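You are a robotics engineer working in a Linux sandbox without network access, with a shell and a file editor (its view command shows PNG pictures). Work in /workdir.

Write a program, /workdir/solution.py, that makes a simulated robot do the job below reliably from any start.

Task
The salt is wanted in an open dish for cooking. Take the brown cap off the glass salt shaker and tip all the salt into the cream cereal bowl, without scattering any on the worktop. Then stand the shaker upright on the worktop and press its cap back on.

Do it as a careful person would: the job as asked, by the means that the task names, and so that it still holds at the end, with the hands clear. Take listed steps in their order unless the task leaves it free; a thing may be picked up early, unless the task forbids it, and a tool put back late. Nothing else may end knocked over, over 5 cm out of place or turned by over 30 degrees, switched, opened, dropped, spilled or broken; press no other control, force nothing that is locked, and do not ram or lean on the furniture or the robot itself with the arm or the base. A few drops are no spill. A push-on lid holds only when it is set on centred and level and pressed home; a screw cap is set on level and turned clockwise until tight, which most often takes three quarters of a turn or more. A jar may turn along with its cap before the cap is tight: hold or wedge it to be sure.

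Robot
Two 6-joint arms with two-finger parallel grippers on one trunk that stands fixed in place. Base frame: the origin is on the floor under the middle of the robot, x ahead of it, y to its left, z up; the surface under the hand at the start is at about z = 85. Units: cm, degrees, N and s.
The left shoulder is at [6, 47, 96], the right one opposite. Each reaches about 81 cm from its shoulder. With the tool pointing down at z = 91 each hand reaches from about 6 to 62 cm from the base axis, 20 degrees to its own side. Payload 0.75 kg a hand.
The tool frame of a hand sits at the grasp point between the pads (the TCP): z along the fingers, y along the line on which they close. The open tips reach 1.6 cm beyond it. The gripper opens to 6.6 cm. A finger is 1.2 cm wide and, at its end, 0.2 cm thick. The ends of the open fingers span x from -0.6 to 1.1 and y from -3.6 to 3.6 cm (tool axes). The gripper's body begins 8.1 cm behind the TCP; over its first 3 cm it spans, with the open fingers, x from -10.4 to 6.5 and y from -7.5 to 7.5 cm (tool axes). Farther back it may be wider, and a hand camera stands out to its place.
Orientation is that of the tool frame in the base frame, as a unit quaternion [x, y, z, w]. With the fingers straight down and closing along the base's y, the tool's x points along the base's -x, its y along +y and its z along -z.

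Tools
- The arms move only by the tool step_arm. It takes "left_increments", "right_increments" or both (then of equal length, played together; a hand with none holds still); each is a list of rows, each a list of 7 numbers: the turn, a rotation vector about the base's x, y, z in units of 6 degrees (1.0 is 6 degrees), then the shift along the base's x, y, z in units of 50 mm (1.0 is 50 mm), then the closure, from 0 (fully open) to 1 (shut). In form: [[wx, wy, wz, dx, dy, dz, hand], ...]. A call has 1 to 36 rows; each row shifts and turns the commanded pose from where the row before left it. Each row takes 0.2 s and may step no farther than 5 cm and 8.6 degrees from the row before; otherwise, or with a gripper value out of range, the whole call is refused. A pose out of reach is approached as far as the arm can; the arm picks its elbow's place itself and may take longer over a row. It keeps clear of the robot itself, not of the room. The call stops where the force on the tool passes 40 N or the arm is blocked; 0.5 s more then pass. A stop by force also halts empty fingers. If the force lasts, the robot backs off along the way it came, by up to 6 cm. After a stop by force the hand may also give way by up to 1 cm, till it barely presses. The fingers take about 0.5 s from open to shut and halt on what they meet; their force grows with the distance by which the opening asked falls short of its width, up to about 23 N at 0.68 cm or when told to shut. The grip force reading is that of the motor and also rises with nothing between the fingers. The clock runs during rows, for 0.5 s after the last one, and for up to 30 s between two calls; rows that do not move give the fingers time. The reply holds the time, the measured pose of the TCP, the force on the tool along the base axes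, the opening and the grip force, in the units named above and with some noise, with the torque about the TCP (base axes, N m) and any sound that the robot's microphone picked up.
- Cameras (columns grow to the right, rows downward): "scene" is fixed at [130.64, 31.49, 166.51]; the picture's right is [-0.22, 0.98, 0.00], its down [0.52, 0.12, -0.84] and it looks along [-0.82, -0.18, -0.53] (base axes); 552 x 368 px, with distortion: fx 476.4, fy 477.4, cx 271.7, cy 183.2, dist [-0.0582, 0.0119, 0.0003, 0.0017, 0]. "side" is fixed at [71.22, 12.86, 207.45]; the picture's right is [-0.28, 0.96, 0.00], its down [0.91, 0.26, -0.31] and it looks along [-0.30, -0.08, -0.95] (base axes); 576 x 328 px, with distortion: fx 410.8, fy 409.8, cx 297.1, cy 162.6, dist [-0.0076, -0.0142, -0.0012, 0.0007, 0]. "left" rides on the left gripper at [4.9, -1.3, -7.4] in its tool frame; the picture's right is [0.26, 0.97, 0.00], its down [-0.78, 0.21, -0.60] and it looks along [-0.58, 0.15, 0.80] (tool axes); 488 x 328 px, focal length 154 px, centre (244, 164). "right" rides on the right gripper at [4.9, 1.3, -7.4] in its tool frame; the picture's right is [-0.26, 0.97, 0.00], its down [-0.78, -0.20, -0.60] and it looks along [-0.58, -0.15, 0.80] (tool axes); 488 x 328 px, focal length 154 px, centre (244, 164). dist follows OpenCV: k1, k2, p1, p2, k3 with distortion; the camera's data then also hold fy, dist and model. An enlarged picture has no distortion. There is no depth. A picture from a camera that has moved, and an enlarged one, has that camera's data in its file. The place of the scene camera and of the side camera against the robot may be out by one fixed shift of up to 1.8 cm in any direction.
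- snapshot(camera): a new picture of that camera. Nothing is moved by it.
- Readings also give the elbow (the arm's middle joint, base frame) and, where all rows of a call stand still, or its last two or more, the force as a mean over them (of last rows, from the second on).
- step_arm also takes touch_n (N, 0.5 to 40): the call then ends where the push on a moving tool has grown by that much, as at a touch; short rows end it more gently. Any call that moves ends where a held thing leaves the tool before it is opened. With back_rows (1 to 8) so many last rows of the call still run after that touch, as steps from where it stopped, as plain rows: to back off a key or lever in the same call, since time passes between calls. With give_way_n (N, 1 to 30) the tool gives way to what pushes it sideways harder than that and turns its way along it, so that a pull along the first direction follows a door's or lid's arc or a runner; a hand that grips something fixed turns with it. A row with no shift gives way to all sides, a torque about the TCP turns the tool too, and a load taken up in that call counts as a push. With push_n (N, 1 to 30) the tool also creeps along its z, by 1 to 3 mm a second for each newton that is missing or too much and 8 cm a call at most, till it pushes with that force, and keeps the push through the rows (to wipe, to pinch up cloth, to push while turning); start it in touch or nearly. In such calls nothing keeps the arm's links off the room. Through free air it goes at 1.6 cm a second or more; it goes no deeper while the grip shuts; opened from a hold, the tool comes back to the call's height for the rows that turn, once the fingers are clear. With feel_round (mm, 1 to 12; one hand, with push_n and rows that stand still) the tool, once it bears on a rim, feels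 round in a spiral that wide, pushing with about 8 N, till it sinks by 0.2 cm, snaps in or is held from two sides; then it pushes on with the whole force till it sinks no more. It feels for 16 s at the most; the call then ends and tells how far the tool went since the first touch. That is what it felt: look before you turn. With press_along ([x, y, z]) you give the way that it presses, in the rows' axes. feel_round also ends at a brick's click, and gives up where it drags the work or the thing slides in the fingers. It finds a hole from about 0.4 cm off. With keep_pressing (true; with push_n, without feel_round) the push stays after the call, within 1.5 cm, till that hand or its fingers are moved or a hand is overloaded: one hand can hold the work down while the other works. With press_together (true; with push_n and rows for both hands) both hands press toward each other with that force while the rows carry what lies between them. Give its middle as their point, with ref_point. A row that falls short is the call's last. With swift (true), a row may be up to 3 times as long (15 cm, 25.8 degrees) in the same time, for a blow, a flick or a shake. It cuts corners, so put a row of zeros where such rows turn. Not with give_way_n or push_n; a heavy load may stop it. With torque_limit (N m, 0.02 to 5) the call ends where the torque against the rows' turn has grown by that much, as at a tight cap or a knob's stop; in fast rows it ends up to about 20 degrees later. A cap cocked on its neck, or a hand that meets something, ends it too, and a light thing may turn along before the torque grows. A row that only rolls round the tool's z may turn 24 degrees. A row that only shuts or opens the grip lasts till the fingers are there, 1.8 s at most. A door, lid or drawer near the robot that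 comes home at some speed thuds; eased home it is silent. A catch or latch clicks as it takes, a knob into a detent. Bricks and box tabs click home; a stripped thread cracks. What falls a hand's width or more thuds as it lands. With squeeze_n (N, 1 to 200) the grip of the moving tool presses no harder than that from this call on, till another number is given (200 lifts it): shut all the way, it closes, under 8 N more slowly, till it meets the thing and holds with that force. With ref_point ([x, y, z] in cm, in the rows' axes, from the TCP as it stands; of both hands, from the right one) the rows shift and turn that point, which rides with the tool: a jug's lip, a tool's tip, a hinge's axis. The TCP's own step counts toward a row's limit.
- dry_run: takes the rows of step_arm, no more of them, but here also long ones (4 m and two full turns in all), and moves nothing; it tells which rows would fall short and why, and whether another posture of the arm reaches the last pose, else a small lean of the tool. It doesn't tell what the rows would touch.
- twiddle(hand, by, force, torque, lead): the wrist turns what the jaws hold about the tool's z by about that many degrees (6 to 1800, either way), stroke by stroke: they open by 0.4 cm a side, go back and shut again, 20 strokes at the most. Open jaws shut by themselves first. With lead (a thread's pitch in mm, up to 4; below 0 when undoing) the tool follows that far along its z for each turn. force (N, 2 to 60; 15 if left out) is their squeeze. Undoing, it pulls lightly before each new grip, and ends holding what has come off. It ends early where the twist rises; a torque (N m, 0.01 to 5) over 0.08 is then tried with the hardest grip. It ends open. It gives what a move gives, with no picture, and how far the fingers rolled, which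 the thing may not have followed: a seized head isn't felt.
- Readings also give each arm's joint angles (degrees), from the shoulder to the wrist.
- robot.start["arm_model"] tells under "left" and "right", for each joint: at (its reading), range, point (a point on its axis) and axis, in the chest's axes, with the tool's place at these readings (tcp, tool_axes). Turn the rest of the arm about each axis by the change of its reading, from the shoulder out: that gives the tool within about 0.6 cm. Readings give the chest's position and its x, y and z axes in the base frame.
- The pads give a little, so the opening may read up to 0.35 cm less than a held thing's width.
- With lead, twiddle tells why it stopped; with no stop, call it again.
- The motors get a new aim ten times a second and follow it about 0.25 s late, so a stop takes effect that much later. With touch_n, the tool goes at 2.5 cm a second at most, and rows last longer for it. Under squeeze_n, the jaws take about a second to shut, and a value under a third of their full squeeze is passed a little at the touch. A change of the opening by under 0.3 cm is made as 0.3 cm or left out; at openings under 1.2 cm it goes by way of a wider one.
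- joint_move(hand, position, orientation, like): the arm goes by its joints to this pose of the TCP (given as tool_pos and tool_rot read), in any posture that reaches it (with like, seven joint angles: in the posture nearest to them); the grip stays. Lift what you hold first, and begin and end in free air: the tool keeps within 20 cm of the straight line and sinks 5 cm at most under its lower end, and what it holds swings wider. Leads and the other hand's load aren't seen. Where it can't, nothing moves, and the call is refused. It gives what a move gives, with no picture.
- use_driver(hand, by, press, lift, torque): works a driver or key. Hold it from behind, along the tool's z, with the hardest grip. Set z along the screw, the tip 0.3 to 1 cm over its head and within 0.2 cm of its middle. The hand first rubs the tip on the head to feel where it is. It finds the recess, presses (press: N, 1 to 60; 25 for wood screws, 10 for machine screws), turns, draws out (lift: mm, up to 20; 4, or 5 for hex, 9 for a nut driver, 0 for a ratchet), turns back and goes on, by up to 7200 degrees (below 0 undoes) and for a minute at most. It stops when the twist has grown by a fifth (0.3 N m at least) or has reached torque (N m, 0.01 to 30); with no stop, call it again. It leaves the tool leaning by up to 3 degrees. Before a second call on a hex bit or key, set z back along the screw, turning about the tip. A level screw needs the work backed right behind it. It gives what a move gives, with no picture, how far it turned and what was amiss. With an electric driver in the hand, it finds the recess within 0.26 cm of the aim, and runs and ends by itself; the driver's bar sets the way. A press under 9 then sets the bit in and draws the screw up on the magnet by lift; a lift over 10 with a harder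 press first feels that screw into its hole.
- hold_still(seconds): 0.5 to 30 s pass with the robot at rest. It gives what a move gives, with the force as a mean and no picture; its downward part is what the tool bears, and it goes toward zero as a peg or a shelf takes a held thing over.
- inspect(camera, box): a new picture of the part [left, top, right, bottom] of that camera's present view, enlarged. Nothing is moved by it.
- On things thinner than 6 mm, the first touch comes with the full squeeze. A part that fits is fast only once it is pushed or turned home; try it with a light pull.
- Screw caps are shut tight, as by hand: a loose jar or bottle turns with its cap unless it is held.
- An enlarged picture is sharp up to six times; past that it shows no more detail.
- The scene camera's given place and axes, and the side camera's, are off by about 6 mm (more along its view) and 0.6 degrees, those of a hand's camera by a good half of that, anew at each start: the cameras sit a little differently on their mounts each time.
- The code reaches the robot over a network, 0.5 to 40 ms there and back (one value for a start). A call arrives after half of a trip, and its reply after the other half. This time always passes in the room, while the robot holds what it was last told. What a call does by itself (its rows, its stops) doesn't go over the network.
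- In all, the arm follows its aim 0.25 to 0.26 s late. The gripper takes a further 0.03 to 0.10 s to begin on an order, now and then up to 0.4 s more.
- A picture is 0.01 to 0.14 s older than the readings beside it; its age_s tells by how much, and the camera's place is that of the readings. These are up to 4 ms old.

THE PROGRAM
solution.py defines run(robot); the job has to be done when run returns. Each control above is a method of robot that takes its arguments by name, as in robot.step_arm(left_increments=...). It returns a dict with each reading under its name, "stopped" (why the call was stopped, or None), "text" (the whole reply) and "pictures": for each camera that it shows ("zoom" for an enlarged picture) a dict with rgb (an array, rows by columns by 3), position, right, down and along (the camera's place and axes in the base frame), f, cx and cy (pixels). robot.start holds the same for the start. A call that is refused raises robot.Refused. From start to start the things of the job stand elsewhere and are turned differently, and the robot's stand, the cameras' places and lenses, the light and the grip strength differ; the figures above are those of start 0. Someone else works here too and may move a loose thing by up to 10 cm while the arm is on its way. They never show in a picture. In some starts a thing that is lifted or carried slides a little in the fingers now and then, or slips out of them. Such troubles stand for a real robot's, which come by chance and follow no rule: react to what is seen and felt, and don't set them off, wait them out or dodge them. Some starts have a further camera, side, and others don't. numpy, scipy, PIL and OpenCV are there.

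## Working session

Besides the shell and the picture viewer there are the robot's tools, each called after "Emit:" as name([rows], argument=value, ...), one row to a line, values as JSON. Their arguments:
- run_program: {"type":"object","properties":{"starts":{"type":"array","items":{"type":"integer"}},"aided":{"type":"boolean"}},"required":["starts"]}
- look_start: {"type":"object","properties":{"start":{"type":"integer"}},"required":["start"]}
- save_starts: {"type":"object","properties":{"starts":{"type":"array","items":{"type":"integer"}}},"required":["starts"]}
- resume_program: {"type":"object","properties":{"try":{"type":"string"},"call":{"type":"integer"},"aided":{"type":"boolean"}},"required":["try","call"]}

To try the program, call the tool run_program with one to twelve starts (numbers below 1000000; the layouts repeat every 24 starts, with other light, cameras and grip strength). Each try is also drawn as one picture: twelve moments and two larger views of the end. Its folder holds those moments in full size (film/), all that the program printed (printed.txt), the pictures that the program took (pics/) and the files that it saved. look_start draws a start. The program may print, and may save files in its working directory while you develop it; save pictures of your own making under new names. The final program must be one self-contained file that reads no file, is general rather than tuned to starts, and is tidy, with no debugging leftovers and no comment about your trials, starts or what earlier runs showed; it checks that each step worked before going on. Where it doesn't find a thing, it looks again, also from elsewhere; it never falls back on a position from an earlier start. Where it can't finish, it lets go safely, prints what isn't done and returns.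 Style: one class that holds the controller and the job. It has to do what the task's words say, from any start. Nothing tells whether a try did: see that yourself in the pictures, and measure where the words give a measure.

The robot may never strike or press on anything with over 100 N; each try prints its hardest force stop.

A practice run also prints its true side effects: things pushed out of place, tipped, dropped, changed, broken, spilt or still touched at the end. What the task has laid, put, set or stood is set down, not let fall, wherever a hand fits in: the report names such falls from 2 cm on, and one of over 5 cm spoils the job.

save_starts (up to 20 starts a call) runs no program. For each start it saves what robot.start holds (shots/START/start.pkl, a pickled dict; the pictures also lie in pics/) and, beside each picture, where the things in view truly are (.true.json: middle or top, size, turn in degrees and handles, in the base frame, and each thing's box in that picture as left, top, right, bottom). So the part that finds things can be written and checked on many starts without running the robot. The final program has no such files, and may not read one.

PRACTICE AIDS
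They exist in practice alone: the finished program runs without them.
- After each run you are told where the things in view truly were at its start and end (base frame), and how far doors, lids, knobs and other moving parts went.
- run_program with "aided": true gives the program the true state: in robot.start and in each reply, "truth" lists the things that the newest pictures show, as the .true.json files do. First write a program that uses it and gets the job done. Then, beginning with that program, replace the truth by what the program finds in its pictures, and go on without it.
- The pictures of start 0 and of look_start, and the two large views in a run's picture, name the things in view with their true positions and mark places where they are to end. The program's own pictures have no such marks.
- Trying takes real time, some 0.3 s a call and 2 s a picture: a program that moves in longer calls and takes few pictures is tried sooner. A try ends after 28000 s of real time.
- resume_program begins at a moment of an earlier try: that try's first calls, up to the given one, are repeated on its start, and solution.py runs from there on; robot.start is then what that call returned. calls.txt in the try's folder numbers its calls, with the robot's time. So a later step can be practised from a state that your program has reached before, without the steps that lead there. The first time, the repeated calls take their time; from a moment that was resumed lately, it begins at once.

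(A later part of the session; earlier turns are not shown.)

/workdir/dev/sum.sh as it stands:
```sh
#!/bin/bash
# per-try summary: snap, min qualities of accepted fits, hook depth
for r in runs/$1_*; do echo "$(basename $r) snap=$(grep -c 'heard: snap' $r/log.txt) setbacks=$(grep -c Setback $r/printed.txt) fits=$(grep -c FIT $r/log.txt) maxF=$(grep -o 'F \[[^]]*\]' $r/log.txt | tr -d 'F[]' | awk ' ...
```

Emit:
run_program(starts=[52,53,54,55,56,57,58,59,60,61,62,63])

```text
start 52: the program ran to its end; ended at 185 s after 195 calls; force stops 0; side effects: none; picture: runs/034_start52/film.png
truly, at the start (base frame, cm): salt shaker middle [57.2, 10.0, 90.2], turned 100.0 degrees; cereal bowl middle [39.9, -13.9, 88.4], turned -75.0 degrees; middle worktop top [60.0, -1.0, 85.0], turned -90.0 degrees; lid middle [57.2, 10.0, 96.0], turned 100.0 degrees
truly, at the end (base frame, cm): salt shaker middle [45.2, 9.3, 90.2], turned 100.0 degrees; cereal bowl middle [39.9, -13.9, 88.4], turned -75.0 degrees; middle worktop top [60.0, -1.0, 85.0], turned -90.0 degrees; right plus key middle [39.0, 45.6, 85.7], slid to -0.0 (shut 0.0, open 0.2); right minus key middle [39.0, 49.8, 85.7], slid to -0.0 (shut 0.0, open 0.2); right ring button middle [39.0, 54.0, 85.7], slid to -0.0 (shut 0.0, open 0.2); lid middle [45.2, 9.3, 96.0], turned 102.0 degrees
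truly, parts that move: right plus key slides from 0 (shut) to 2 (open) mm: -0 at the start, -0 to -0 on the way, -0 at the end; right minus key slides from 0 (shut) to 2 (open) mm: -0 at the start, -0 to -0 on the way, -0 at the end; right ring button slides from 0 (shut) to 2 (open) mm: -0 at the start, -0 to -0 on the way, -0 at the end; cutlery drawer slides from 0 (shut) to 400 (open) mm: 0 at the start, 0 to 0 on the way, 0 at the end; grill control flap turns from 0 (shut) to 42 (open) degrees: -0 at the start, -0 to -0 on the way, -0 at the end

start 53: the program ran to its end; ended at 140 s after 143 calls; force stops 0; side effects: none; picture: runs/034_start53/film.png
truly, at the start (base frame, cm): salt shaker middle [33.1, 10.2, 90.2], turned -178.0 degrees; cereal bowl middle [48.9, 0.8, 88.4], turned -90.0 degrees; middle worktop top [60.0, 9.0, 85.0], turned -90.0 degrees; lid middle [33.1, 10.2, 96.0], turned -178.0 degrees; dish rack middle [61.8, -39.9, 97.4], turned -90.0 degrees; drip tray middle [61.1, -43.5, 88.4], turned -90.0 degrees
truly, at the end (base frame, cm): salt shaker middle [34.2, 9.6, 90.2], turned -177.0 degrees; cereal bowl middle [48.9, 0.8, 88.4], turned -90.0 degrees; middle worktop top [60.0, 9.0, 85.0], turned -90.0 degrees; right plus key middle [39.0, 55.6, 85.7], slid to -0.0 (shut 0.0, open 0.2); right minus key middle [39.0, 59.8, 85.7], slid to -0.0 (shut 0.0, open 0.2); right ring button middle [39.0, 64.0, 85.7], slid to -0.0 (shut 0.0, open 0.2); lid middle [34.2, 9.6, 96.0], turned -176.0 degrees
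truly, parts that move: right plus key slides from 0 (shut) to 2 (open) mm: -0 at the start, -0 to -0 on the way, -0 at the end; right minus key slides from 0 (shut) to 2 (open) mm: -0 at the start, -0 to -0 on the way, -0 at the end; right ring button slides from 0 (shut) to 2 (open) mm: -0 at the start, -0 to -0 on the way, -0 at the end; cutlery drawer slides from 0 (shut) to 400 (open) mm: 0 at the start, 0 to 0 on the way, 0 at the end

start 54: the program ran to its end; ended at 170 s after 189 calls; force stops 0; side effects: none; picture: runs/034_start54/film.png
truly, at the start (base frame, cm): salt shaker middle [43.8, -2.7, 90.2], turned 124.0 degrees; cereal bowl middle [34.5, -16.3, 88.4], turned 94.0 degrees; middle worktop top [55.0, -11.0, 85.0], turned -90.0 degrees; lid middle [43.8, -2.7, 96.0], turned 124.0 degrees; right ring button middle [34.0, 44.0, 85.7], slid to -0.0 (shut 0.0, open 0.2); right minus key middle [34.0, 39.8, 85.7], slid to -0.0 (shut 0.0, open 0.2); right plus key middle [34.0, 35.6, 85.7], slid to -0.0 (shut 0.0, open 0.2); left plus key middle [34.0, 67.6, 85.7], slid to -0.0 (shut 0.0, open 0.2); left minus key middle [34.0, 71.8, 85.7], slid to -0.0 (shut 0.0, open 0.2); left ring button middle [34.0, 76.0, 85.7], slid to -0.0 (shut 0.0, open 0.2)
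truly, at the end (base frame, cm): salt shaker middle [37.8, 2.6, 90.2], turned 122.0 degrees; cereal bowl middle [34.5, -16.3, 88.4], turned 94.0 degrees; middle worktop top [55.0, -11.0, 85.0], turned -90.0 degrees; right ring button middle [34.0, 44.0, 85.7], slid to -0.0 (shut 0.0, open 0.2); right minus key middle [34.0, 39.8, 85.7], slid to -0.0 (shut 0.0, open 0.2); right plus key middle [34.0, 35.6, 85.7], slid to -0.0 (shut 0.0, open 0.2); lid middle [37.8, 2.6, 96.0], turned 122.0 degrees; left plus key middle [34.0, 67.6, 85.7], slid to -0.0 (shut 0.0, open 0.2); left minus key middle [34.0, 71.8, 85.7], slid to -0.0 (shut 0.0, open 0.2)
truly, parts that move: right ring button slides from 0 (shut) to 2 (open) mm: -0 at the start, -0 to -0 on the way, -0 at the end; right minus key slides from 0 (shut) to 2 (open) mm: -0 at the start, -0 to -0 on the way, -0 at the end; right plus key slides from 0 (shut) to 2 (open) mm: -0 at the start, -0 to -0 on the way, -0 at the end; left plus key slides from 0 (shut) to 2 (open) mm: -0 at the start, -0 to -0 on the way, -0 at the end; left minus key slides from 0 (shut) to 2 (open) mm: -0 at the start, -0 to -0 on the way, -0 at the end; left ring button slides from 0 (shut) to 2 (open) mm: -0 at the start, -0 to -0 on the way, -0 at the end; cutlery drawer slides from 0 (shut) to 400 (open) mm: 0 at the start, 0 to 0 on the way, 0 at the end

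start 55: the program ran to its end; ended at 232 s after 243 calls; force stops 0; side effects: none; picture: runs/034_start55/film.png
truly, at the start (base frame, cm): salt shaker middle [52.0, -6.1, 90.2], turned 115.0 degrees; cereal bowl middle [37.9, -10.0, 88.4], turned -95.0 degrees; middle worktop top [60.0, -11.0, 85.0], turned -90.0 degrees; right ring button middle [39.0, 44.0, 85.7], slid to -0.0 (shut 0.0, open 0.2); right minus key middle [39.0, 39.8, 85.7], slid to -0.0 (shut 0.0, open 0.2); lid middle [52.0, -6.1, 96.0], turned 115.0 degrees; right plus key middle [39.0, 35.6, 85.7], slid to -0.0 (shut 0.0, open 0.2); left plus key middle [39.0, 67.6, 85.7], slid to -0.0 (shut 0.0, open 0.2); left minus key middle [39.0, 71.8, 85.7], slid to -0.0 (shut 0.0, open 0.2)
truly, at the end (base frame, cm): salt shaker middle [39.7, 11.2, 90.2], turned 118.0 degrees; cereal bowl middle [37.9, -10.0, 88.4], turned -95.0 degrees; middle worktop top [60.0, -11.0, 85.0], turned -90.0 degrees; right ring button middle [39.0, 44.0, 85.7], slid to -0.0 (shut 0.0, open 0.2); right plus key middle [39.0, 35.6, 85.7], slid to -0.0 (shut 0.0, open 0.2); left plus key middle [39.0, 67.6, 85.7], slid to -0.0 (shut 0.0, open 0.2); lid middle [39.7, 11.2, 96.0], turned 104.0 degrees; left minus key middle [39.0, 71.8, 85.7], slid to -0.0 (shut 0.0, open 0.2)
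truly, parts that move: right ring button slides from 0 (shut) to 2 (open) mm: -0 at the start, -0 to -0 on the way, -0 at the end; right minus key slides from 0 (shut) to 2 (open) mm: -0 at the start, -0 to -0 on the way, -0 at the end; right plus key slides from 0 (shut) to 2 (open) mm: -0 at the start, -0 to -0 on the way, -0 at the end; left plus key slides from 0 (shut) to 2 (open) mm: -0 at the start, -0 to -0 on the way, -0 at the end; left minus key slides from 0 (shut) to 2 (open) mm: -0 at the start, -0 to -0 on the way, -0 at the end; cutlery drawer slides from 0 (shut) to 400 (open) mm: 0 at the start, 0 to 0 on the way, 0 at the end; grill control flap turns from 0 (shut) to 42 (open) degrees: -0 at the start, -0 to -0 on the way, -0 at the end
Setback: the shaker or the bowl has been moved
Setback: the shaker or the bowl has been moved
Setback: the shaker or the bowl has been moved

start 56: the program ran to its end; ended at 182 s after 195 calls; force stops 0; side effects: none; picture: runs/034_start56/film.png
truly, at the start (base frame, cm): salt shaker middle [59.1, -1.6, 90.2], turned -100.0 degrees; cereal bowl middle [42.5, -10.3, 88.4], turned -47.0 degrees; middle worktop top [60.0, -11.0, 85.0], turned -90.0 degrees; lid middle [59.1, -1.6, 96.0], turned -100.0 degrees; right plus key middle [39.0, 35.6, 85.7], slid to -0.0 (shut 0.0, open 0.2); right minus key middle [39.0, 39.8, 85.7], slid to -0.0 (shut 0.0, open 0.2)
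truly, at the end (base frame, cm): salt shaker middle [43.0, 8.9, 90.2], turned -107.0 degrees; cereal bowl middle [42.5, -10.3, 88.4], turned -47.0 degrees; middle worktop top [60.0, -11.0, 85.0], turned -90.0 degrees; right minus key middle [39.0, 39.8, 85.7], slid to -0.0 (shut 0.0, open 0.2); right plus key middle [39.0, 35.6, 85.7], slid to -0.0 (shut 0.0, open 0.2); left plus key middle [39.0, 67.6, 85.7], slid to -0.0 (shut 0.0, open 0.2); lid middle [43.0, 8.9, 96.0], turned -106.0 degrees; left minus key middle [39.0, 71.8, 85.7], slid to -0.0 (shut 0.0, open 0.2)
truly, parts that move: right plus key slides from 0 (shut) to 2 (open) mm: -0 at the start, -0 to -0 on the way, -0 at the end; right minus key slides from 0 (shut) to 2 (open) mm: -0 at the start, -0 to -0 on the way, -0 at the end; right ring button slides from 0 (shut) to 2 (open) mm: -0 at the start, -0 to -0 on the way, -0 at the end; left plus key slides from 0 (shut) to 2 (open) mm: -0 at the start, -0 to -0 on the way, -0 at the end; left minus key slides from 0 (shut) to 2 (open) mm: -0 at the start, -0 to -0 on the way, -0 at the end; cutlery drawer slides from 0 (shut) to 400 (open) mm: 0 at the start, 0 to 0 on the way, 0 at the end; grill control flap turns from 0 (shut) to 42 (open) degrees: -0 at the start, -0 to -0 on the way, -0 at the end

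start 57: the program ran to its end; ended at 178 s after 194 calls; force stops 0; side effects: none; picture: runs/034_start57/film.png
truly, at the start (base frame, cm): salt shaker middle [53.2, -6.1, 90.2], turned 150.0 degrees; cereal bowl middle [43.5, -23.4, 88.4], turned 55.0 degrees; middle worktop top [55.0, -11.0, 85.0], turned -90.0 degrees; right ring button middle [34.0, 44.0, 85.7], slid to -0.0 (shut 0.0, open 0.2); right minus key middle [34.0, 39.8, 85.7], slid to -0.0 (shut 0.0, open 0.2); right plus key middle [34.0, 35.6, 85.7], slid to -0.0 (shut 0.0, open 0.2); lid middle [53.2, -6.1, 96.0], turned 150.0 degrees; left plus key middle [34.0, 67.6, 85.7], slid to -0.0 (shut 0.0, open 0.2); left minus key middle [34.0, 71.8, 85.7], slid to -0.0 (shut 0.0, open 0.2); left ring button middle [34.0, 76.0, 85.7], slid to -0.0 (shut 0.0, open 0.2); lid middle [49.8, 85.4, 106.8], turned -18.0 degrees
truly, at the end (base frame, cm): salt shaker middle [43.1, -2.1, 90.2], turned 147.0 degrees; cereal bowl middle [43.5, -23.4, 88.4], turned 55.0 degrees; middle worktop top [55.0, -11.0, 85.0], turned -90.0 degrees; right plus key middle [34.0, 35.6, 85.7], slid to -0.0 (shut 0.0, open 0.2); lid middle [43.1, -2.1, 96.0], turned 156.0 degrees; left plus key middle [34.0, 67.6, 85.7], slid to -0.0 (shut 0.0, open 0.2); left minus key middle [34.0, 71.8, 85.7], slid to -0.0 (shut 0.0, open 0.2)
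truly, parts that move: right ring button slides from 0 (shut) to 2 (open) mm: -0 at the start, -0 to -0 on the way, -0 at the end; right minus key slides from 0 (shut) to 2 (open) mm: -0 at the start, -0 to -0 on the way, -0 at the end; right plus key slides from 0 (shut) to 2 (open) mm: -0 at the start, -0 to -0 on the way, -0 at the end; left plus key slides from 0 (shut) to 2 (open) mm: -0 at the start, -0 to -0 on the way, -0 at the end; left minus key slides from 0 (shut) to 2 (open) mm: -0 at the start, -0 to -0 on the way, -0 at the end; left ring button slides from 0 (shut) to 2 (open) mm: -0 at the start, -0 to -0 on the way, -0 at the end; cutlery drawer slides from 0 (shut) to 400 (open) mm: 0 at the start, 0 to 0 on the way, 0 at the end

start 58: the program ran to its end; ended at 148 s after 152 calls; force stops 0; side effects: none; picture: runs/034_start58/film.png
truly, at the start (base frame, cm): salt shaker middle [37.3, 18.8, 90.2], turned -134.0 degrees; cereal bowl middle [43.4, -11.1, 88.4], turned 126.0 degrees; middle worktop top [60.0, -1.0, 85.0], turned -90.0 degrees; lid middle [37.3, 18.8, 96.0], turned -134.0 degrees; dish rack middle [61.8, -49.9, 97.4], turned -90.0 degrees; drip tray middle [61.1, -53.5, 88.4], turned -90.0 degrees; right plus key middle [39.0, 45.6, 85.7], slid to -0.0 (shut 0.0, open 0.2); right minus key middle [39.0, 49.8, 85.7], slid to -0.0 (shut 0.0, open 0.2)
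truly, at the end (base frame, cm): salt shaker middle [38.4, 18.2, 90.2], turned -135.0 degrees; cereal bowl middle [43.4, -11.1, 88.4], turned 126.0 degrees; middle worktop top [60.0, -1.0, 85.0], turned -90.0 degrees; right plus key middle [39.0, 45.6, 85.7], slid to -0.0 (shut 0.0, open 0.2); right minus key middle [39.0, 49.8, 85.7], slid to -0.0 (shut 0.0, open 0.2); right ring button middle [39.0, 54.0, 85.7], slid to -0.0 (shut 0.0, open 0.2); lid middle [38.4, 18.2, 96.0], turned -133.0 degrees
truly, parts that move: right plus key slides from 0 (shut) to 2 (open) mm: -0 at the start, -0 to -0 on the way, -0 at the end; right minus key slides from 0 (shut) to 2 (open) mm: -0 at the start, -0 to -0 on the way, -0 at the end; right ring button slides from 0 (shut) to 2 (open) mm: -0 at the start, -0 to -0 on the way, -0 at the end; grill control flap turns from 0 (shut) to 42 (open) degrees: -0 at the start, -0 to -0 on the way, -0 at the end; cutlery drawer slides from 0 (shut) to 400 (open) mm: 0 at the start, 0 to 0 on the way, 0 at the end

start 59: the program ran to its end; ended at 143 s after 161 calls; force stops 0; side effects: none; picture: runs/034_start59/film.png
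truly, at the start (base frame, cm): salt shaker middle [47.0, -3.9, 90.2], turned 89.0 degrees; cereal bowl middle [42.1, -27.2, 88.4], turned -69.0 degrees; middle worktop top [65.0, -16.0, 85.0], turned -90.0 degrees; right ring button middle [44.0, 39.0, 85.7], slid to -0.0 (shut 0.0, open 0.2); lid middle [47.0, -3.9, 96.0], turned 89.0 degrees; right minus key middle [44.0, 34.8, 85.7], slid to -0.0 (shut 0.0, open 0.2); left plus key middle [44.0, 62.6, 85.7], slid to -0.0 (shut 0.0, open 0.2); right plus key middle [44.0, 30.6, 85.7], slid to -0.0 (shut 0.0, open 0.2); lid middle [40.7, 83.4, 106.8], turned -18.0 degrees; left minus key middle [44.0, 66.8, 85.7], slid to -0.0 (shut 0.0, open 0.2); left ring button middle [44.0, 71.0, 85.7], slid to -0.0 (shut 0.0, open 0.2); soy sauce bottle middle [40.7, 83.4, 96.2], turned -18.0 degrees
truly, at the end (base frame, cm): salt shaker middle [47.9, -3.6, 90.2], turned 93.0 degrees; cereal bowl middle [42.1, -27.2, 88.4], turned -69.0 degrees; middle worktop top [65.0, -16.0, 85.0], turned -90.0 degrees; right ring button middle [44.0, 39.0, 85.7], slid to -0.0 (shut 0.0, open 0.2); right minus key middle [44.0, 34.8, 85.7], slid to -0.0 (shut 0.0, open 0.2); right plus key middle [44.0, 30.6, 85.7], slid to -0.0 (shut 0.0, open 0.2); lid middle [47.9, -3.6, 96.0], turned 102.0 degrees; left plus key middle [44.0, 62.6, 85.7], slid to -0.0 (shut 0.0, open 0.2); left minus key middle [44.0, 66.8, 85.7], slid to -0.0 (shut 0.0, open 0.2); lid middle [40.7, 83.4, 106.8], turned -18.0 degrees; left ring button middle [44.0, 71.0, 85.7], slid to -0.0 (shut 0.0, open 0.2)
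truly, parts that move: right ring button slides from 0 (shut) to 2 (open) mm: -0 at the start, -0 to -0 on the way, -0 at the end; right minus key slides from 0 (shut) to 2 (open) mm: -0 at the start, -0 to -0 on the way, -0 at the end; left plus key slides from 0 (shut) to 2 (open) mm: -0 at the start, -0 to -0 on the way, -0 at the end; right plus key slides from 0 (shut) to 2 (open) mm: -0 at the start, -0 to -0 on the way, -0 at the end; left minus key slides from 0 (shut) to 2 (open) mm: -0 at the start, -0 to -0 on the way, -0 at the end; left ring button slides from 0 (shut) to 2 (open) mm: -0 at the start, -0 to -0 on the way, -0 at the end; cutlery drawer slides from 0 (shut) to 400 (open) mm: 0 at the start, 0 to 0 on the way, 0 at the end; grill control flap turns from 0 (shut) to 42 (open) degrees: -0 at the start, -0 to -0 on the way, -0 at the end

start 60: the program ran to its end; ended at 180 s after 193 calls; force stops 0; side effects: none; picture: runs/034_start60/film.png
truly, at the start (base frame, cm): salt shaker middle [46.8, 14.6, 90.2], turned -28.0 degrees; cereal bowl middle [42.2, -6.1, 88.4], turned -79.0 degrees; middle worktop top [60.0, 9.0, 85.0], turned -90.0 degrees; lid middle [46.8, 14.6, 96.0], turned -28.0 degrees
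truly, at the end (base frame, cm): salt shaker middle [43.6, 14.8, 90.2], turned -28.0 degrees; cereal bowl middle [42.2, -6.1, 88.4], turned -79.0 degrees; middle worktop top [60.0, 9.0, 85.0], turned -90.0 degrees; right plus key middle [39.0, 55.6, 85.7], slid to -0.0 (shut 0.0, open 0.2); right minus key middle [39.0, 59.8, 85.7], slid to -0.0 (shut 0.0, open 0.2); right ring button middle [39.0, 64.0, 85.7], slid to -0.0 (shut 0.0, open 0.2); lid middle [43.6, 14.8, 96.0], turned -21.0 degrees
truly, parts that move: right plus key slides from 0 (shut) to 2 (open) mm: -0 at the start, -0 to -0 on the way, -0 at the end; right minus key slides from 0 (shut) to 2 (open) mm: -0 at the start, -0 to -0 on the way, -0 at the end; right ring button slides from 0 (shut) to 2 (open) mm: -0 at the start, -0 to -0 on the way, -0 at the end; cutlery drawer slides from 0 (shut) to 400 (open) mm: 0 at the start, 0 to 0 on the way, 0 at the end; grill control flap turns from 0 (shut) to 42 (open) degrees: -0 at the start, -0 to -0 on the way, -0 at the end

start 61: the program ran to its end; ended at 188 s after 218 calls; force stops 0; side effects: none; picture: runs/034_start61/film.png
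truly, at the start (base frame, cm): salt shaker middle [54.1, 4.1, 90.2], turned -37.0 degrees; cereal bowl middle [45.5, -12.5, 88.4], turned -21.0 degrees; middle worktop top [60.0, -1.0, 85.0], turned -90.0 degrees; lid middle [54.1, 4.1, 96.0], turned -37.0 degrees
truly, at the end (base frame, cm): salt shaker middle [45.5, 8.2, 90.2], turned -40.0 degrees; cereal bowl middle [45.5, -12.5, 88.4], turned -21.0 degrees; middle worktop top [60.0, -1.0, 85.0], turned -90.0 degrees; right minus key middle [39.0, 49.8, 85.7], slid to -0.0 (shut 0.0, open 0.2); right ring button middle [39.0, 54.0, 85.7], slid to -0.0 (shut 0.0, open 0.2); lid middle [45.5, 8.2, 96.0], turned -34.0 degrees
truly, parts that move: right plus key slides from 0 (shut) to 2 (open) mm: -0 at the start, -0 to -0 on the way, -0 at the end; right minus key slides from 0 (shut) to 2 (open) mm: -0 at the start, -0 to -0 on the way, -0 at the end; right ring button slides from 0 (shut) to 2 (open) mm: -0 at the start, -0 to -0 on the way, -0 at the end; cutlery drawer slides from 0 (shut) to 400 (open) mm: 0 at the start, 0 to 0 on the way, 0 at the end; grill control flap turns from 0 (shut) to 42 (open) degrees: -0 at the start, -0 to -0 on the way, -0 at the end

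start 62: the program ran to its end; ended at 141 s after 147 calls; force stops 0; side effects: none; picture: runs/034_start62/film.png
truly, at the start (base frame, cm): salt shaker middle [36.1, 20.5, 90.2], turned 134.0 degrees; cereal bowl middle [48.0, -5.8, 88.4], turned 128.0 degrees; middle worktop top [60.0, 9.0, 85.0], turned -90.0 degrees; lid middle [36.1, 20.5, 96.0], turned 134.0 degrees; dish rack middle [61.8, -39.9, 97.4], turned -90.0 degrees; drip tray middle [61.1, -43.5, 88.4], turned -90.0 degrees
truly, at the end (base frame, cm): salt shaker middle [37.4, 19.6, 90.2], turned 139.0 degrees; cereal bowl middle [48.0, -5.8, 88.4], turned 128.0 degrees; middle worktop top [60.0, 9.0, 85.0], turned -90.0 degrees; lid middle [37.4, 19.6, 96.0], turned 143.0 degrees; right ring button middle [39.0, 64.0, 85.7], slid to -0.0 (shut 0.0, open 0.2)
truly, parts that move: right plus key slides from 0 (shut) to 2 (open) mm: -0 at the start, -0 to -0 on the way, -0 at the end; right minus key slides from 0 (shut) to 2 (open) mm: -0 at the start, -0 to -0 on the way, -0 at the end; right ring button slides from 0 (shut) to 2 (open) mm: -0 at the start, -0 to -0 on the way, -0 at the end; cutlery drawer slides from 0 (shut) to 400 (open) mm: 0 at the start, 0 to 0 on the way, 0 at the end; grill control flap turns from 0 (shut) to 42 (open) degrees: -0 at the start, -0 to -0 on the way, -0 at the end

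start 63: the program ran to its end; ended at 135 s after 140 calls; force stops 0; side effects: none; picture: runs/034_start63/film.png
truly, at the start (base frame, cm): salt shaker middle [44.0, -1.3, 90.2], turned 150.0 degrees; cereal bowl middle [64.1, -26.4, 88.4], turned -48.0 degrees; middle worktop top [60.0, -11.0, 85.0], turned -90.0 degrees; lid middle [44.0, -1.3, 96.0], turned 150.0 degrees; right ring button middle [39.0, 44.0, 85.7], slid to -0.0 (shut 0.0, open 0.2); right minus key middle [39.0, 39.8, 85.7], slid to -0.0 (shut 0.0, open 0.2); right plus key middle [39.0, 35.6, 85.7], slid to -0.0 (shut 0.0, open 0.2); left plus key middle [39.0, 67.6, 85.7], slid to -0.0 (shut 0.0, open 0.2); left minus key middle [39.0, 71.8, 85.7], slid to -0.0 (shut 0.0, open 0.2); left ring button middle [39.0, 76.0, 85.7], slid to -0.0 (shut 0.0, open 0.2)
truly, at the end (base frame, cm): salt shaker middle [45.5, -1.5, 90.2], turned 151.0 degrees; cereal bowl middle [64.1, -26.4, 88.4], turned -48.0 degrees; middle worktop top [60.0, -11.0, 85.0], turned -90.0 degrees; right ring button middle [39.0, 44.0, 85.7], slid to -0.0 (shut 0.0, open 0.2); right minus key middle [39.0, 39.8, 85.7], slid to -0.0 (shut 0.0, open 0.2); right plus key middle [39.0, 35.6, 85.7], slid to -0.0 (shut 0.0, open 0.2); lid middle [45.5, -1.5, 96.0], turned 155.0 degrees; left plus key middle [39.0, 67.6, 85.7], slid to -0.0 (shut 0.0, open 0.2); left minus key middle [39.0, 71.8, 85.7], slid to -0.0 (shut 0.0, open 0.2)
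truly, parts that move: right ring button slides from 0 (shut) to 2 (open) mm: -0 at the start, -0 to -0 on the way, -0 at the end; right minus key slides from 0 (shut) to 2 (open) mm: -0 at the start, -0 to -0 on the way, -0 at the end; right plus key slides from 0 (shut) to 2 (open) mm: -0 at the start, -0 to -0 on the way, -0 at the end; left plus key slides from 0 (shut) to 2 (open) mm: -0 at the start, -0 to -0 on the way, -0 at the end; left minus key slides from 0 (shut) to 2 (open) mm: -0 at the start, -0 to -0 on the way, -0 at the end; left ring button slides from 0 (shut) to 2 (open) mm: -0 at the start, -0 to -0 on the way, -0 at the end; cutlery drawer slides from 0 (shut) to 400 (open) mm: 0 at the start, 0 to 0 on the way, 0 at the end; grill control flap turns from 0 (shut) to 42 (open) degrees: -0 at the start, -0 to -0 on the way, -0 at the end
```

```bash
cd /workdir; dev/sum.sh 034; grep -v -E "step [lr] n=" runs/034_start55/log.txt | cut -c1-230 | head -120
```

```text
034_start52 snap=1 setbacks=0 fits=55 maxF=24
034_start53 snap=1 setbacks=0 fits=42 maxF=25
034_start54 snap=1 setbacks=0 fits=50 maxF=27
034_start55 snap=1 setbacks=3 fits=72 maxF=24
034_start56 snap=1 setbacks=0 fits=46 maxF=27
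034_start57 snap=1 setbacks=0 fits=59 maxF=28
034_start58 snap=1 setbacks=0 fits=57 maxF=28
034_start59 snap=1 setbacks=0 fits=52 maxF=31
034_start60 snap=1 setbacks=0 fits=51 maxF=28
034_start61 snap=1 setbacks=0 fits=88 maxF=27
034_start62 snap=1 setbacks=0 fits=44 maxF=26
034_start63 snap=1 setbacks=0 fits=42 maxF=25
   0.0  > hold_shaker
   0.0   > find_things
   0.0    > park left
   0.0    > park right
   2.3      #5 SCAN rim_shape 0.80 [ 37.  -10.5] 0.41 [41.2 -9.8] 0.36 [60.4 35.7] | 
   2.3      #5 SCAN capped_shape 0.54 [51.3 -6.6] 0.32 [ 34.2 -45.6] 0.32 [42.  29.1] | 
   2.3      #6 FIT0 capped_shape [51.05 -6.53 95.89] [-0.3  0.1] d [-0.25  0.07 -0.11] q 0.48 | 
   2.3      #7 SCAN rim_shape 0.85 [38.  -8.8] 0.32 [46.8 32.9] 0.31 [ 35.9 -41. ] | 
   2.3      #7 SCAN capped_shape 0.74 [52.2 -5.4] 0.67 [26.4 -8.7] 0.63 [ 26.7 -13.2] | 
   2.3      #8 FIT1 capped_shape [52.03 -5.46 95.47] [ 0.  -0.8] d [-0.17 -0.06 -0.53] q 0.69 | 
   2.3   > better_place 1.8
   2.3    = better_place [36.95 11.45 96.  ]
   2.3   > move_shaker [36.95 11.45 96.  ]
   2.3    > carry_plan [36.95 11.45 96.  ]
   2.3     = carry_plan ['left', -79.9202592192083, -79.9202592192083]
   2.3    > sight_shaker left
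   8.8       #12 FIT2 capped_shape [52.49 -6.57 96.38] [-2.5 -1.2] d [ 1.44 -0.03  0.38] q 0.72 | 
   8.8       #13 SCAN rim_shape 0.82 [ 37.  -10.5] 0.40 [32.1 14.3] 0.38 [47.8  2.1] | 
   8.8       #13 SCAN capped_shape 0.53 [51.3 -6.6] 0.36 [31.5 25.2] 0.33 [30.  -2.7] | 
   8.8       #14 FIT3 capped_shape [51.05 -6.53 95.89] [-0.4  0.1] d [-0.25  0.07 -0.11] q 0.49 | 
   8.8       #15 SCAN rim_shape 0.84 [38.  -8.8] 0.49 [24.4 25.2] 0.39 [54.5 37.8] | 
   8.8       #15 SCAN capped_shape 0.68 [26.4 -8.7] 0.63 [ 26.7 -12.9] 0.58 [ 26.7 -18.6] | 
   8.8       #16 FIT4 capped_shape [26.28 -8.37 95.55] [-2.6  0. ] d [-0.12  0.33 -0.45] q 0.57 | 
   8.8     ! sight_shaker RuntimeError('the shaker or the bowl has been moved')
   8.8    ! move_shaker RuntimeError('the shaker or the bowl has been moved')
   8.8   ! hold_shaker RuntimeError('the shaker or the bowl has been moved')
   8.8  > recover
   8.8   > let_go left
   8.8    > withdraw left
  13.8    > park left
  19.6   > let_go right
  19.6    > park right
  19.6  > hold_shaker
  19.6   > find_things
  19.6    > park left
  19.6    > park right
  19.6      #21 SCAN rim_shape 0.80 [ 37.  -10.5] 0.40 [41.2 -9.8] 0.36 [57.6 36. ] | 
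  19.6      #21 SCAN capped_shape 0.54 [51.3 -6.6] 0.34 [30.  -2.7] 0.32 [ 34.2 -45.6] | 
  19.6      #22 FIT5 capped_shape [51.05 -6.53 95.89] [-0.3  0.2] d [-0.25  0.07 -0.11] q 0.49 | 
  19.6      #23 SCAN rim_shape 0.85 [38.  -8.8] 0.37 [40.8 29. ] 0.33 [53.4 36.7] | 
  19.6      #23 SCAN capped_shape 0.74 [52.2 -5.4] 0.67 [26.7 -9.6] 0.61 [ 26.7 -14.4] | 
  19.6      #24 FIT6 capped_shape [52.03 -5.47 95.46] [ 0.  -0.8] d [-0.17 -0.07 -0.54] q 0.70 | 
  19.6   > better_place 1.8
  19.6    = better_place [36.95 11.45 96.  ]
  19.6   > move_shaker [36.95 11.45 96.  ]
  19.6    > carry_plan [36.95 11.45 96.  ]
  19.6     = carry_plan ['left', -79.9204590598678, -79.9204590598678]
  19.6    > sight_shaker left
  26.5       #28 FIT7 capped_shape [52.56 -6.53 96.38] [-2.7 -0.6] d [1.51 0.   0.38] q 0.74 | 
  26.5       #29 SCAN rim_shape 0.85 [ 37.  -10.5] 0.37 [59.7 36.4] 0.36 [64.6 13.6] | 
  26.5       #29 SCAN capped_shape 0.54 [51.3 -6.6] 0.34 [31.2 -2.1] 0.33 [28.8 12. ] | 
  26.5       #30 FIT8 capped_shape [51.05 -6.53 95.89] [-0.4  0.1] d [-0.25  0.07 -0.11] q 0.49 | 
  26.5       #31 SCAN rim_shape 0.84 [38.  -8.8] 0.40 [54.5 37.8] 0.40 [27.2 21.7] | 
  26.5       #31 SCAN capped_shape 0.67 [26.4 -9. ] 0.62 [ 26.7 -13.2] 0.56 [ 26.7 -18.6] | 
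  26.5       #32 FIT9 capped_shape [26.29 -8.45 95.43] [-2.7 -0. ] d [-0.11  0.55 -0.57] q 0.57 | 
  26.5     ! sight_shaker RuntimeError('the shaker or the bowl has been moved')
  26.5    ! move_shaker RuntimeError('the shaker or the bowl has been moved')
  26.5   ! hold_shaker RuntimeError('the shaker or the bowl has been moved')
  26.5  > recover
  26.5   > let_go left
  26.5    > withdraw left
  31.4    > park left
  36.8   > let_go right
  36.8    > park right
  36.8  > hold_shaker
  36.8   > find_things
  36.8    > park left
  36.8    > park right
  36.8      #37 SCAN rim_shape 0.80 [ 37.  -10.5] 0.42 [41.2 -9.5] 0.36 [58.3 36.7] | 
  36.8      #37 SCAN capped_shape 0.53 [51.3 -6.6] 0.33 [29.7 12.6] 0.30 [ 33.9 -45.9] | 
  36.8      #38 FIT10 capped_shape [51.05 -6.53 95.88] [-0.4  0.1] d [-0.25  0.07 -0.12] q 0.49 | 
  36.8      #39 SCAN rim_shape 0.85 [38.  -8.8] 0.34 [40.8 29.4] 0.32 [53.8 36.7] | 
  36.8      #39 SCAN capped_shape 0.74 [52.2 -5.4] 0.68 [26.4 -8.7] 0.63 [ 26.7 -13.2] | 
  36.8      #40 FIT11 capped_shape [52.03 -5.46 95.46] [ 0.  -0.8] d [-0.17 -0.06 -0.54] q 0.70 | 
  36.8   > better_place 1.8
  36.8    = better_place [36.95 11.45 96.  ]
  36.8   > move_shaker [36.95 11.45 96.  ]
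  36.8    > carry_plan [36.95 11.45 96.  ]
  36.8     = carry_plan ['left', -79.92420073792833, -79.92420073792833]
  36.8    > sight_shaker left
  44.5       #45 FIT12 capped_shape [52.58 -6.5  96.22] [-2.2 -1.2] d [1.53 0.03 0.22] q 0.72 | 
  44.5       #46 SCAN rim_shape 0.82 [ 37.  -10.5] 0.38 [41.2 -9.5] 0.38 [31.7 14.3] | 
  44.5       #46 SCAN capped_shape 0.55 [51.3 -6.6] 0.36 [32.1  9.3] 0.33 [31.5 25.2] | 
  44.5       #47 FIT13 capped_shape [51.05 -6.53 95.88] [-0.4  0.1] d [-0.25  0.07 -0.12] q 0.49 | 
  44.5       #48 SCAN rim_shape 0.84 [38.  -8.8] 0.49 [24.4 25.2] 0.39 [ 67.8 -15.1] | 
  44.5       #48 SCAN capped_shape 0.68 [26.4 -8.7] 0.63 [ 26.7 -13.2] 0.57 [ 26.7 -17.7] | 
  44.5       #49 FIT14 capped_shape [26.28 -8.37 95.55] [-2.6  0. ] d [-0.12  0.33 -0.45] q 0.58 | 
  44.5     ! sight_shaker RuntimeError('the shaker or the bowl has been moved')
  44.5    ! move_shaker RuntimeError('the shaker or the bowl has been moved')
  44.5   ! hold_shaker RuntimeError('the shaker or the bowl has been moved')
  44.5  > recover
  44.5   > let_go left
  44.5    > withdraw left
  49.5    > park left
  55.2   > let_go right
  55.2    > park right
  55.2  > hold_shaker
  55.2   > find_things
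  55.2    > park left
  55.2    > park right
  55.2      #54 SCAN rim_shape 0.80 [ 37.  -10.5] 0.40 [41.2 -9.5] 0.35 [60.4 35.7] | 
  55.2      #54 SCAN capped_shape 0.54 [51.3 -6.6] 0.32 [ 33.6 -46.5] 0.31 [30.  -2.7] | 
  55.2      #55 FIT15 capped_shape [51.05 -6.53 95.88] [-0.4  0.1] d [-0.25  0.07 -0.12] q 0.49 | 
  55.2      #56 SCAN rim_shape 0.85 [38.  -8.8] 0.36 [40.5 29. ] 0.32 [53.8 36.7] | 
  55.2      #56 SCAN capped_shape 0.74 [52.2 -5.4] 0.68 [ 26.7 -10.2] 0.61 [ 26.7 -14.4] | 
  55.2      #57 FIT16 capped_shape [52.03 -5.46 95.47] [ 0.  -0.8] d [-0.17 -0.06 -0.53] q 0.70 | 
  55.2   > better_place 1.8
  55.2    = better_place [36.95 11.45 96.  ]
  55.2   > move_shaker [36.95 11.45 96.  ]
  55.2    > carry_plan [36.95 11.45 96.  ]
  55.2     = carry_plan ['left', -79.92302593372374, -79.92302593372374]
  55.2    > sight_shaker left
  62.3       #61 FIT17 capped_shape [52.5  -6.47 96.36] [-2.8 -0.1] d [1.45 0.06 0.36] q 0.75 | 
  62.3       #62 SCAN rim_shape 0.82 [ 37.  -10.5] 0.37 [60.1 33.9] 0.35 [64.6 13.6] | 
  62.3       #62 SCAN capped_shape 0.54 [51.3 -6.6] 0.32 [29.4 12. ] 0.32 [42.  29.1] | 
  62.3       #63 FIT18 capped_shape [51.06 -6.53 95.9 ] [-0.3  0.2] d [-0.24  0.07 -0.1 ] q 0.49 | 
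  62.3       #64 SCAN rim_shape 0.84 [38.  -8.8] 0.39 [54.5 37.8] 0.39 [27.5 22. ] | 
  62.3       #64 SCAN capped_shape 0.67 [26.7 -9.6] 0.62 [ 26.7 -14.4] 0.56 [ 26.7 -18.6] | 
  62.3       #65 FIT19 capped_shape [26.46 -9.55 95.73] [ 0.8 -0.4] d [-0.24  0.05 -0.27] q 0.37 | 
  62.3       #66 FIT20 capped_shape [ 25.87 -14.16  95.7 ] [ 2.4 -2.2] d [-0.83  0.24 -0.3 ] q 0.40 | 
```

View /workdir/runs/034_start55/film.png

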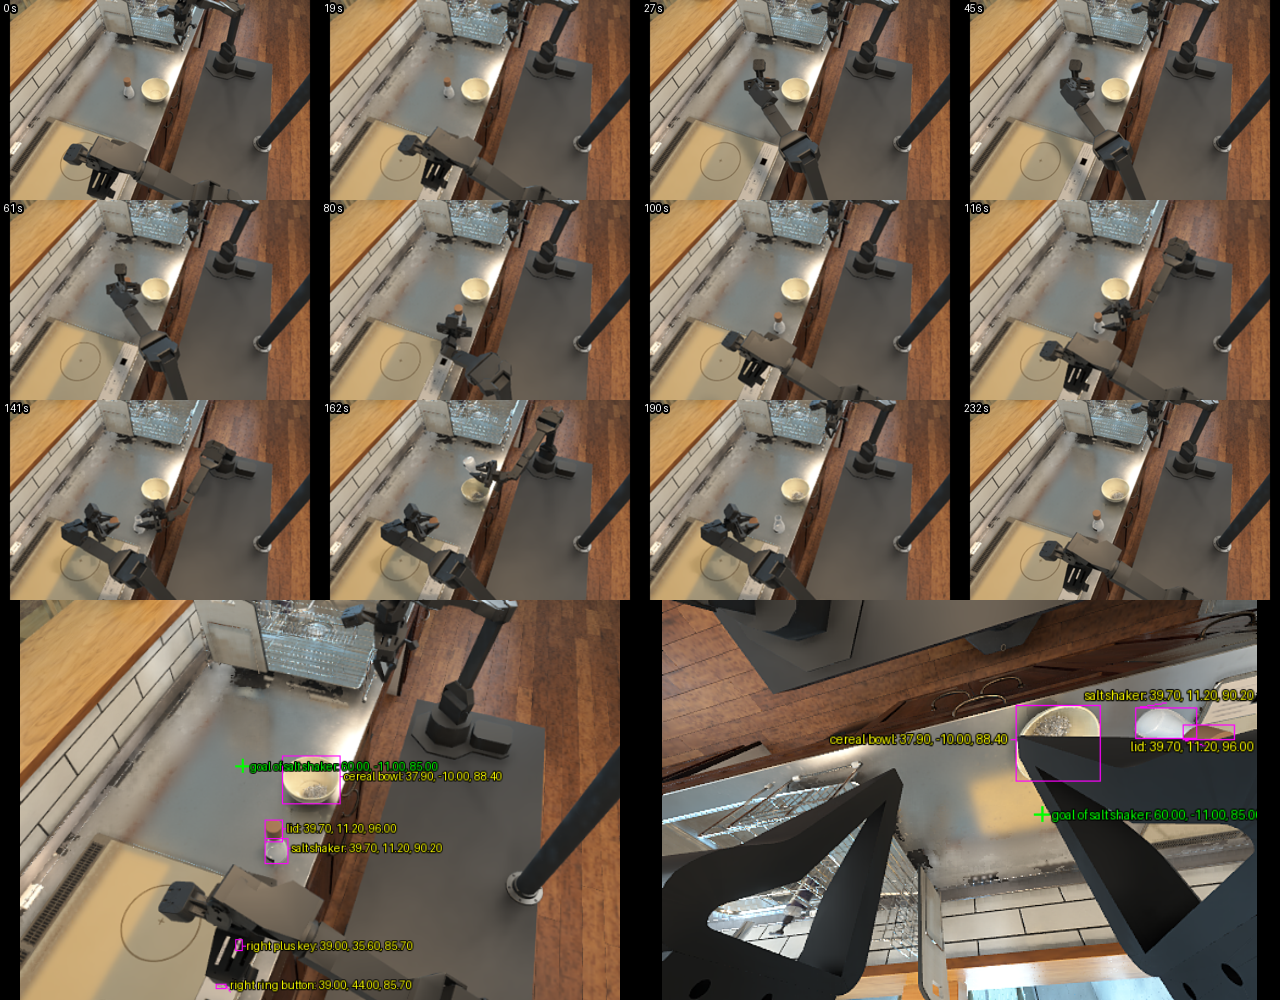

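```bash
cd /workdir; cat dev/fits.py; python3 dev/fits.py 034_start55:0,1,4,19; ls runs/034_start55/pics | head -30; ls dev; ls shots | wc -l
```

```text
import sys,pickle; sys.path.insert(0,'dev')
import main; from main import *
def draw(f,out=None):
    c,a,q=out or f['out']; im=f['pic']['rgb'].copy(); _,px,_,_=outline(f['pic'],getattr(main,f['shape']),c,a)
    for u,v in px:
        if abs(u)<2000 and abs(v)<2000: cv2.circle(im,(int(u*16),int(v*16)),14,(0,255,0),-1,cv2.LINE_AA,4)
    return im,q
if __name__=='__main__':
    ims=[]
    for a in sys.argv[1:]:
        r,ids=a.split(':'); F=pickle.load(open(f'runs/{r}/fits.pkl','rb'))
        for i in eval('['+ids+']'):
            im,q=draw(F[i]); im=cv2.resize(im,(560,376),interpolation=cv2.INTER_CUBIC); cv2.putText(im,f'{r} {i} q{q:.2f}',(4,16),0,.55,(255,255,0),1); ims.append(im)
    while len(ims)%3: ims.append(0*ims[0])
    cv2.imwrite('dev/t.png',np.vstack([np.hstack(ims[i:i+3]) for i in range(0,len(ims),3)])[...,::-1])
000_left.json
000_left.png
000_right.json
000_right.png
000_scene.json
000_scene.png
000_side.json
000_side.png
001_left.json
001_left.png
002_right.json
002_right.png
005_side.json
005_side.png
006_zoom.json
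006_zoom.png
007_scene.json
007_scene.png
008_zoom.json
008_zoom.png
012_left.json
012_left.png
013_zoom.json
013_zoom.png
014_side.json
014_side.png
015_zoom.json
015_zoom.png
016_scene.json
016_scene.png
am17.py
body.py
body_v5.py
bw.py
bw2.py
ctx.sh
ds.py
e1.py
e10.py
e11.py
e12.py
e13.py
e14.py
e15.py
e2.py
e3.py
e4.py
e5.py
e6.py
e7.py
e8.py
e9.py
exh.py
fing.pkl
fing.py
fits.py
fr.py
fr2.py
fr3.py
fr4.py
fr5.py
head.py
head_v2.py
head_v5.py
lay.pkl
lay.py
lib.py
lib2.py
m_scene_0.png
m_scene_1.png
m_side_0.png
m_side_1.png
main.py
main_old.py
main_v1.py
main_v2.py
main_v3.py
main_v4.py
mk.sh
mkd.sh
mke.sh
mont.py
o_0_left.png
o_0_right.png
o_10_right.png
o_11_left.png
o_11_right.png
o_12_right.png
o_13_left.png
o_13_right.png
o_14_right.png
o_15_left.png
o_15_right.png
o_15_side.png
o_16_right.png
o_17_right.png
o_18_right.png
o_19_left.png
o_19_right.png
o_1_right.png
o_1_side.png
o_20_left.png
o_20_right.png
o_22_right.png
o_23_right.png
o_24_left.png
o_24_right.png
o_24_side.png
o_25_right.png
o_26_right.png
o_27_right.png
o_28_left.png
o_28_right.png
o_29_left.png
o_2_right.png
o_30_left.png
o_30_right.png
o_31_left.png
o_31_right.png
o_32_left.png
o_32_right.png
o_33_left.png
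o_33_right.png
o_35_left.png
o_35_right.png
o_35_side.png
o_36_right.png
o_37_right.png
o_38_right.png
o_39_left.png
o_39_right.png
o_39_side.png
o_3_right.png
o_4_right.png
o_5_left.png
o_5_right.png
o_6_left.png
o_6_right.png
o_7_left.png
o_8_right.png
o_9_left.png
o_9_right.png
pio.py
plan0.py
prof.py
q1.py
q10.py
q2.py
q3.py
q4.py
q5.py
q6.py
q7.py
q8.py
q9.py
qs.py
scan.py
short.sh
sum.sh
survey.py
t.png
t1.py
t2.py
t3.py
t4.py
t5.py
t6.py
t7.py
t8.py
t9.py
tile.py
vis.py
wrap.py
40
```

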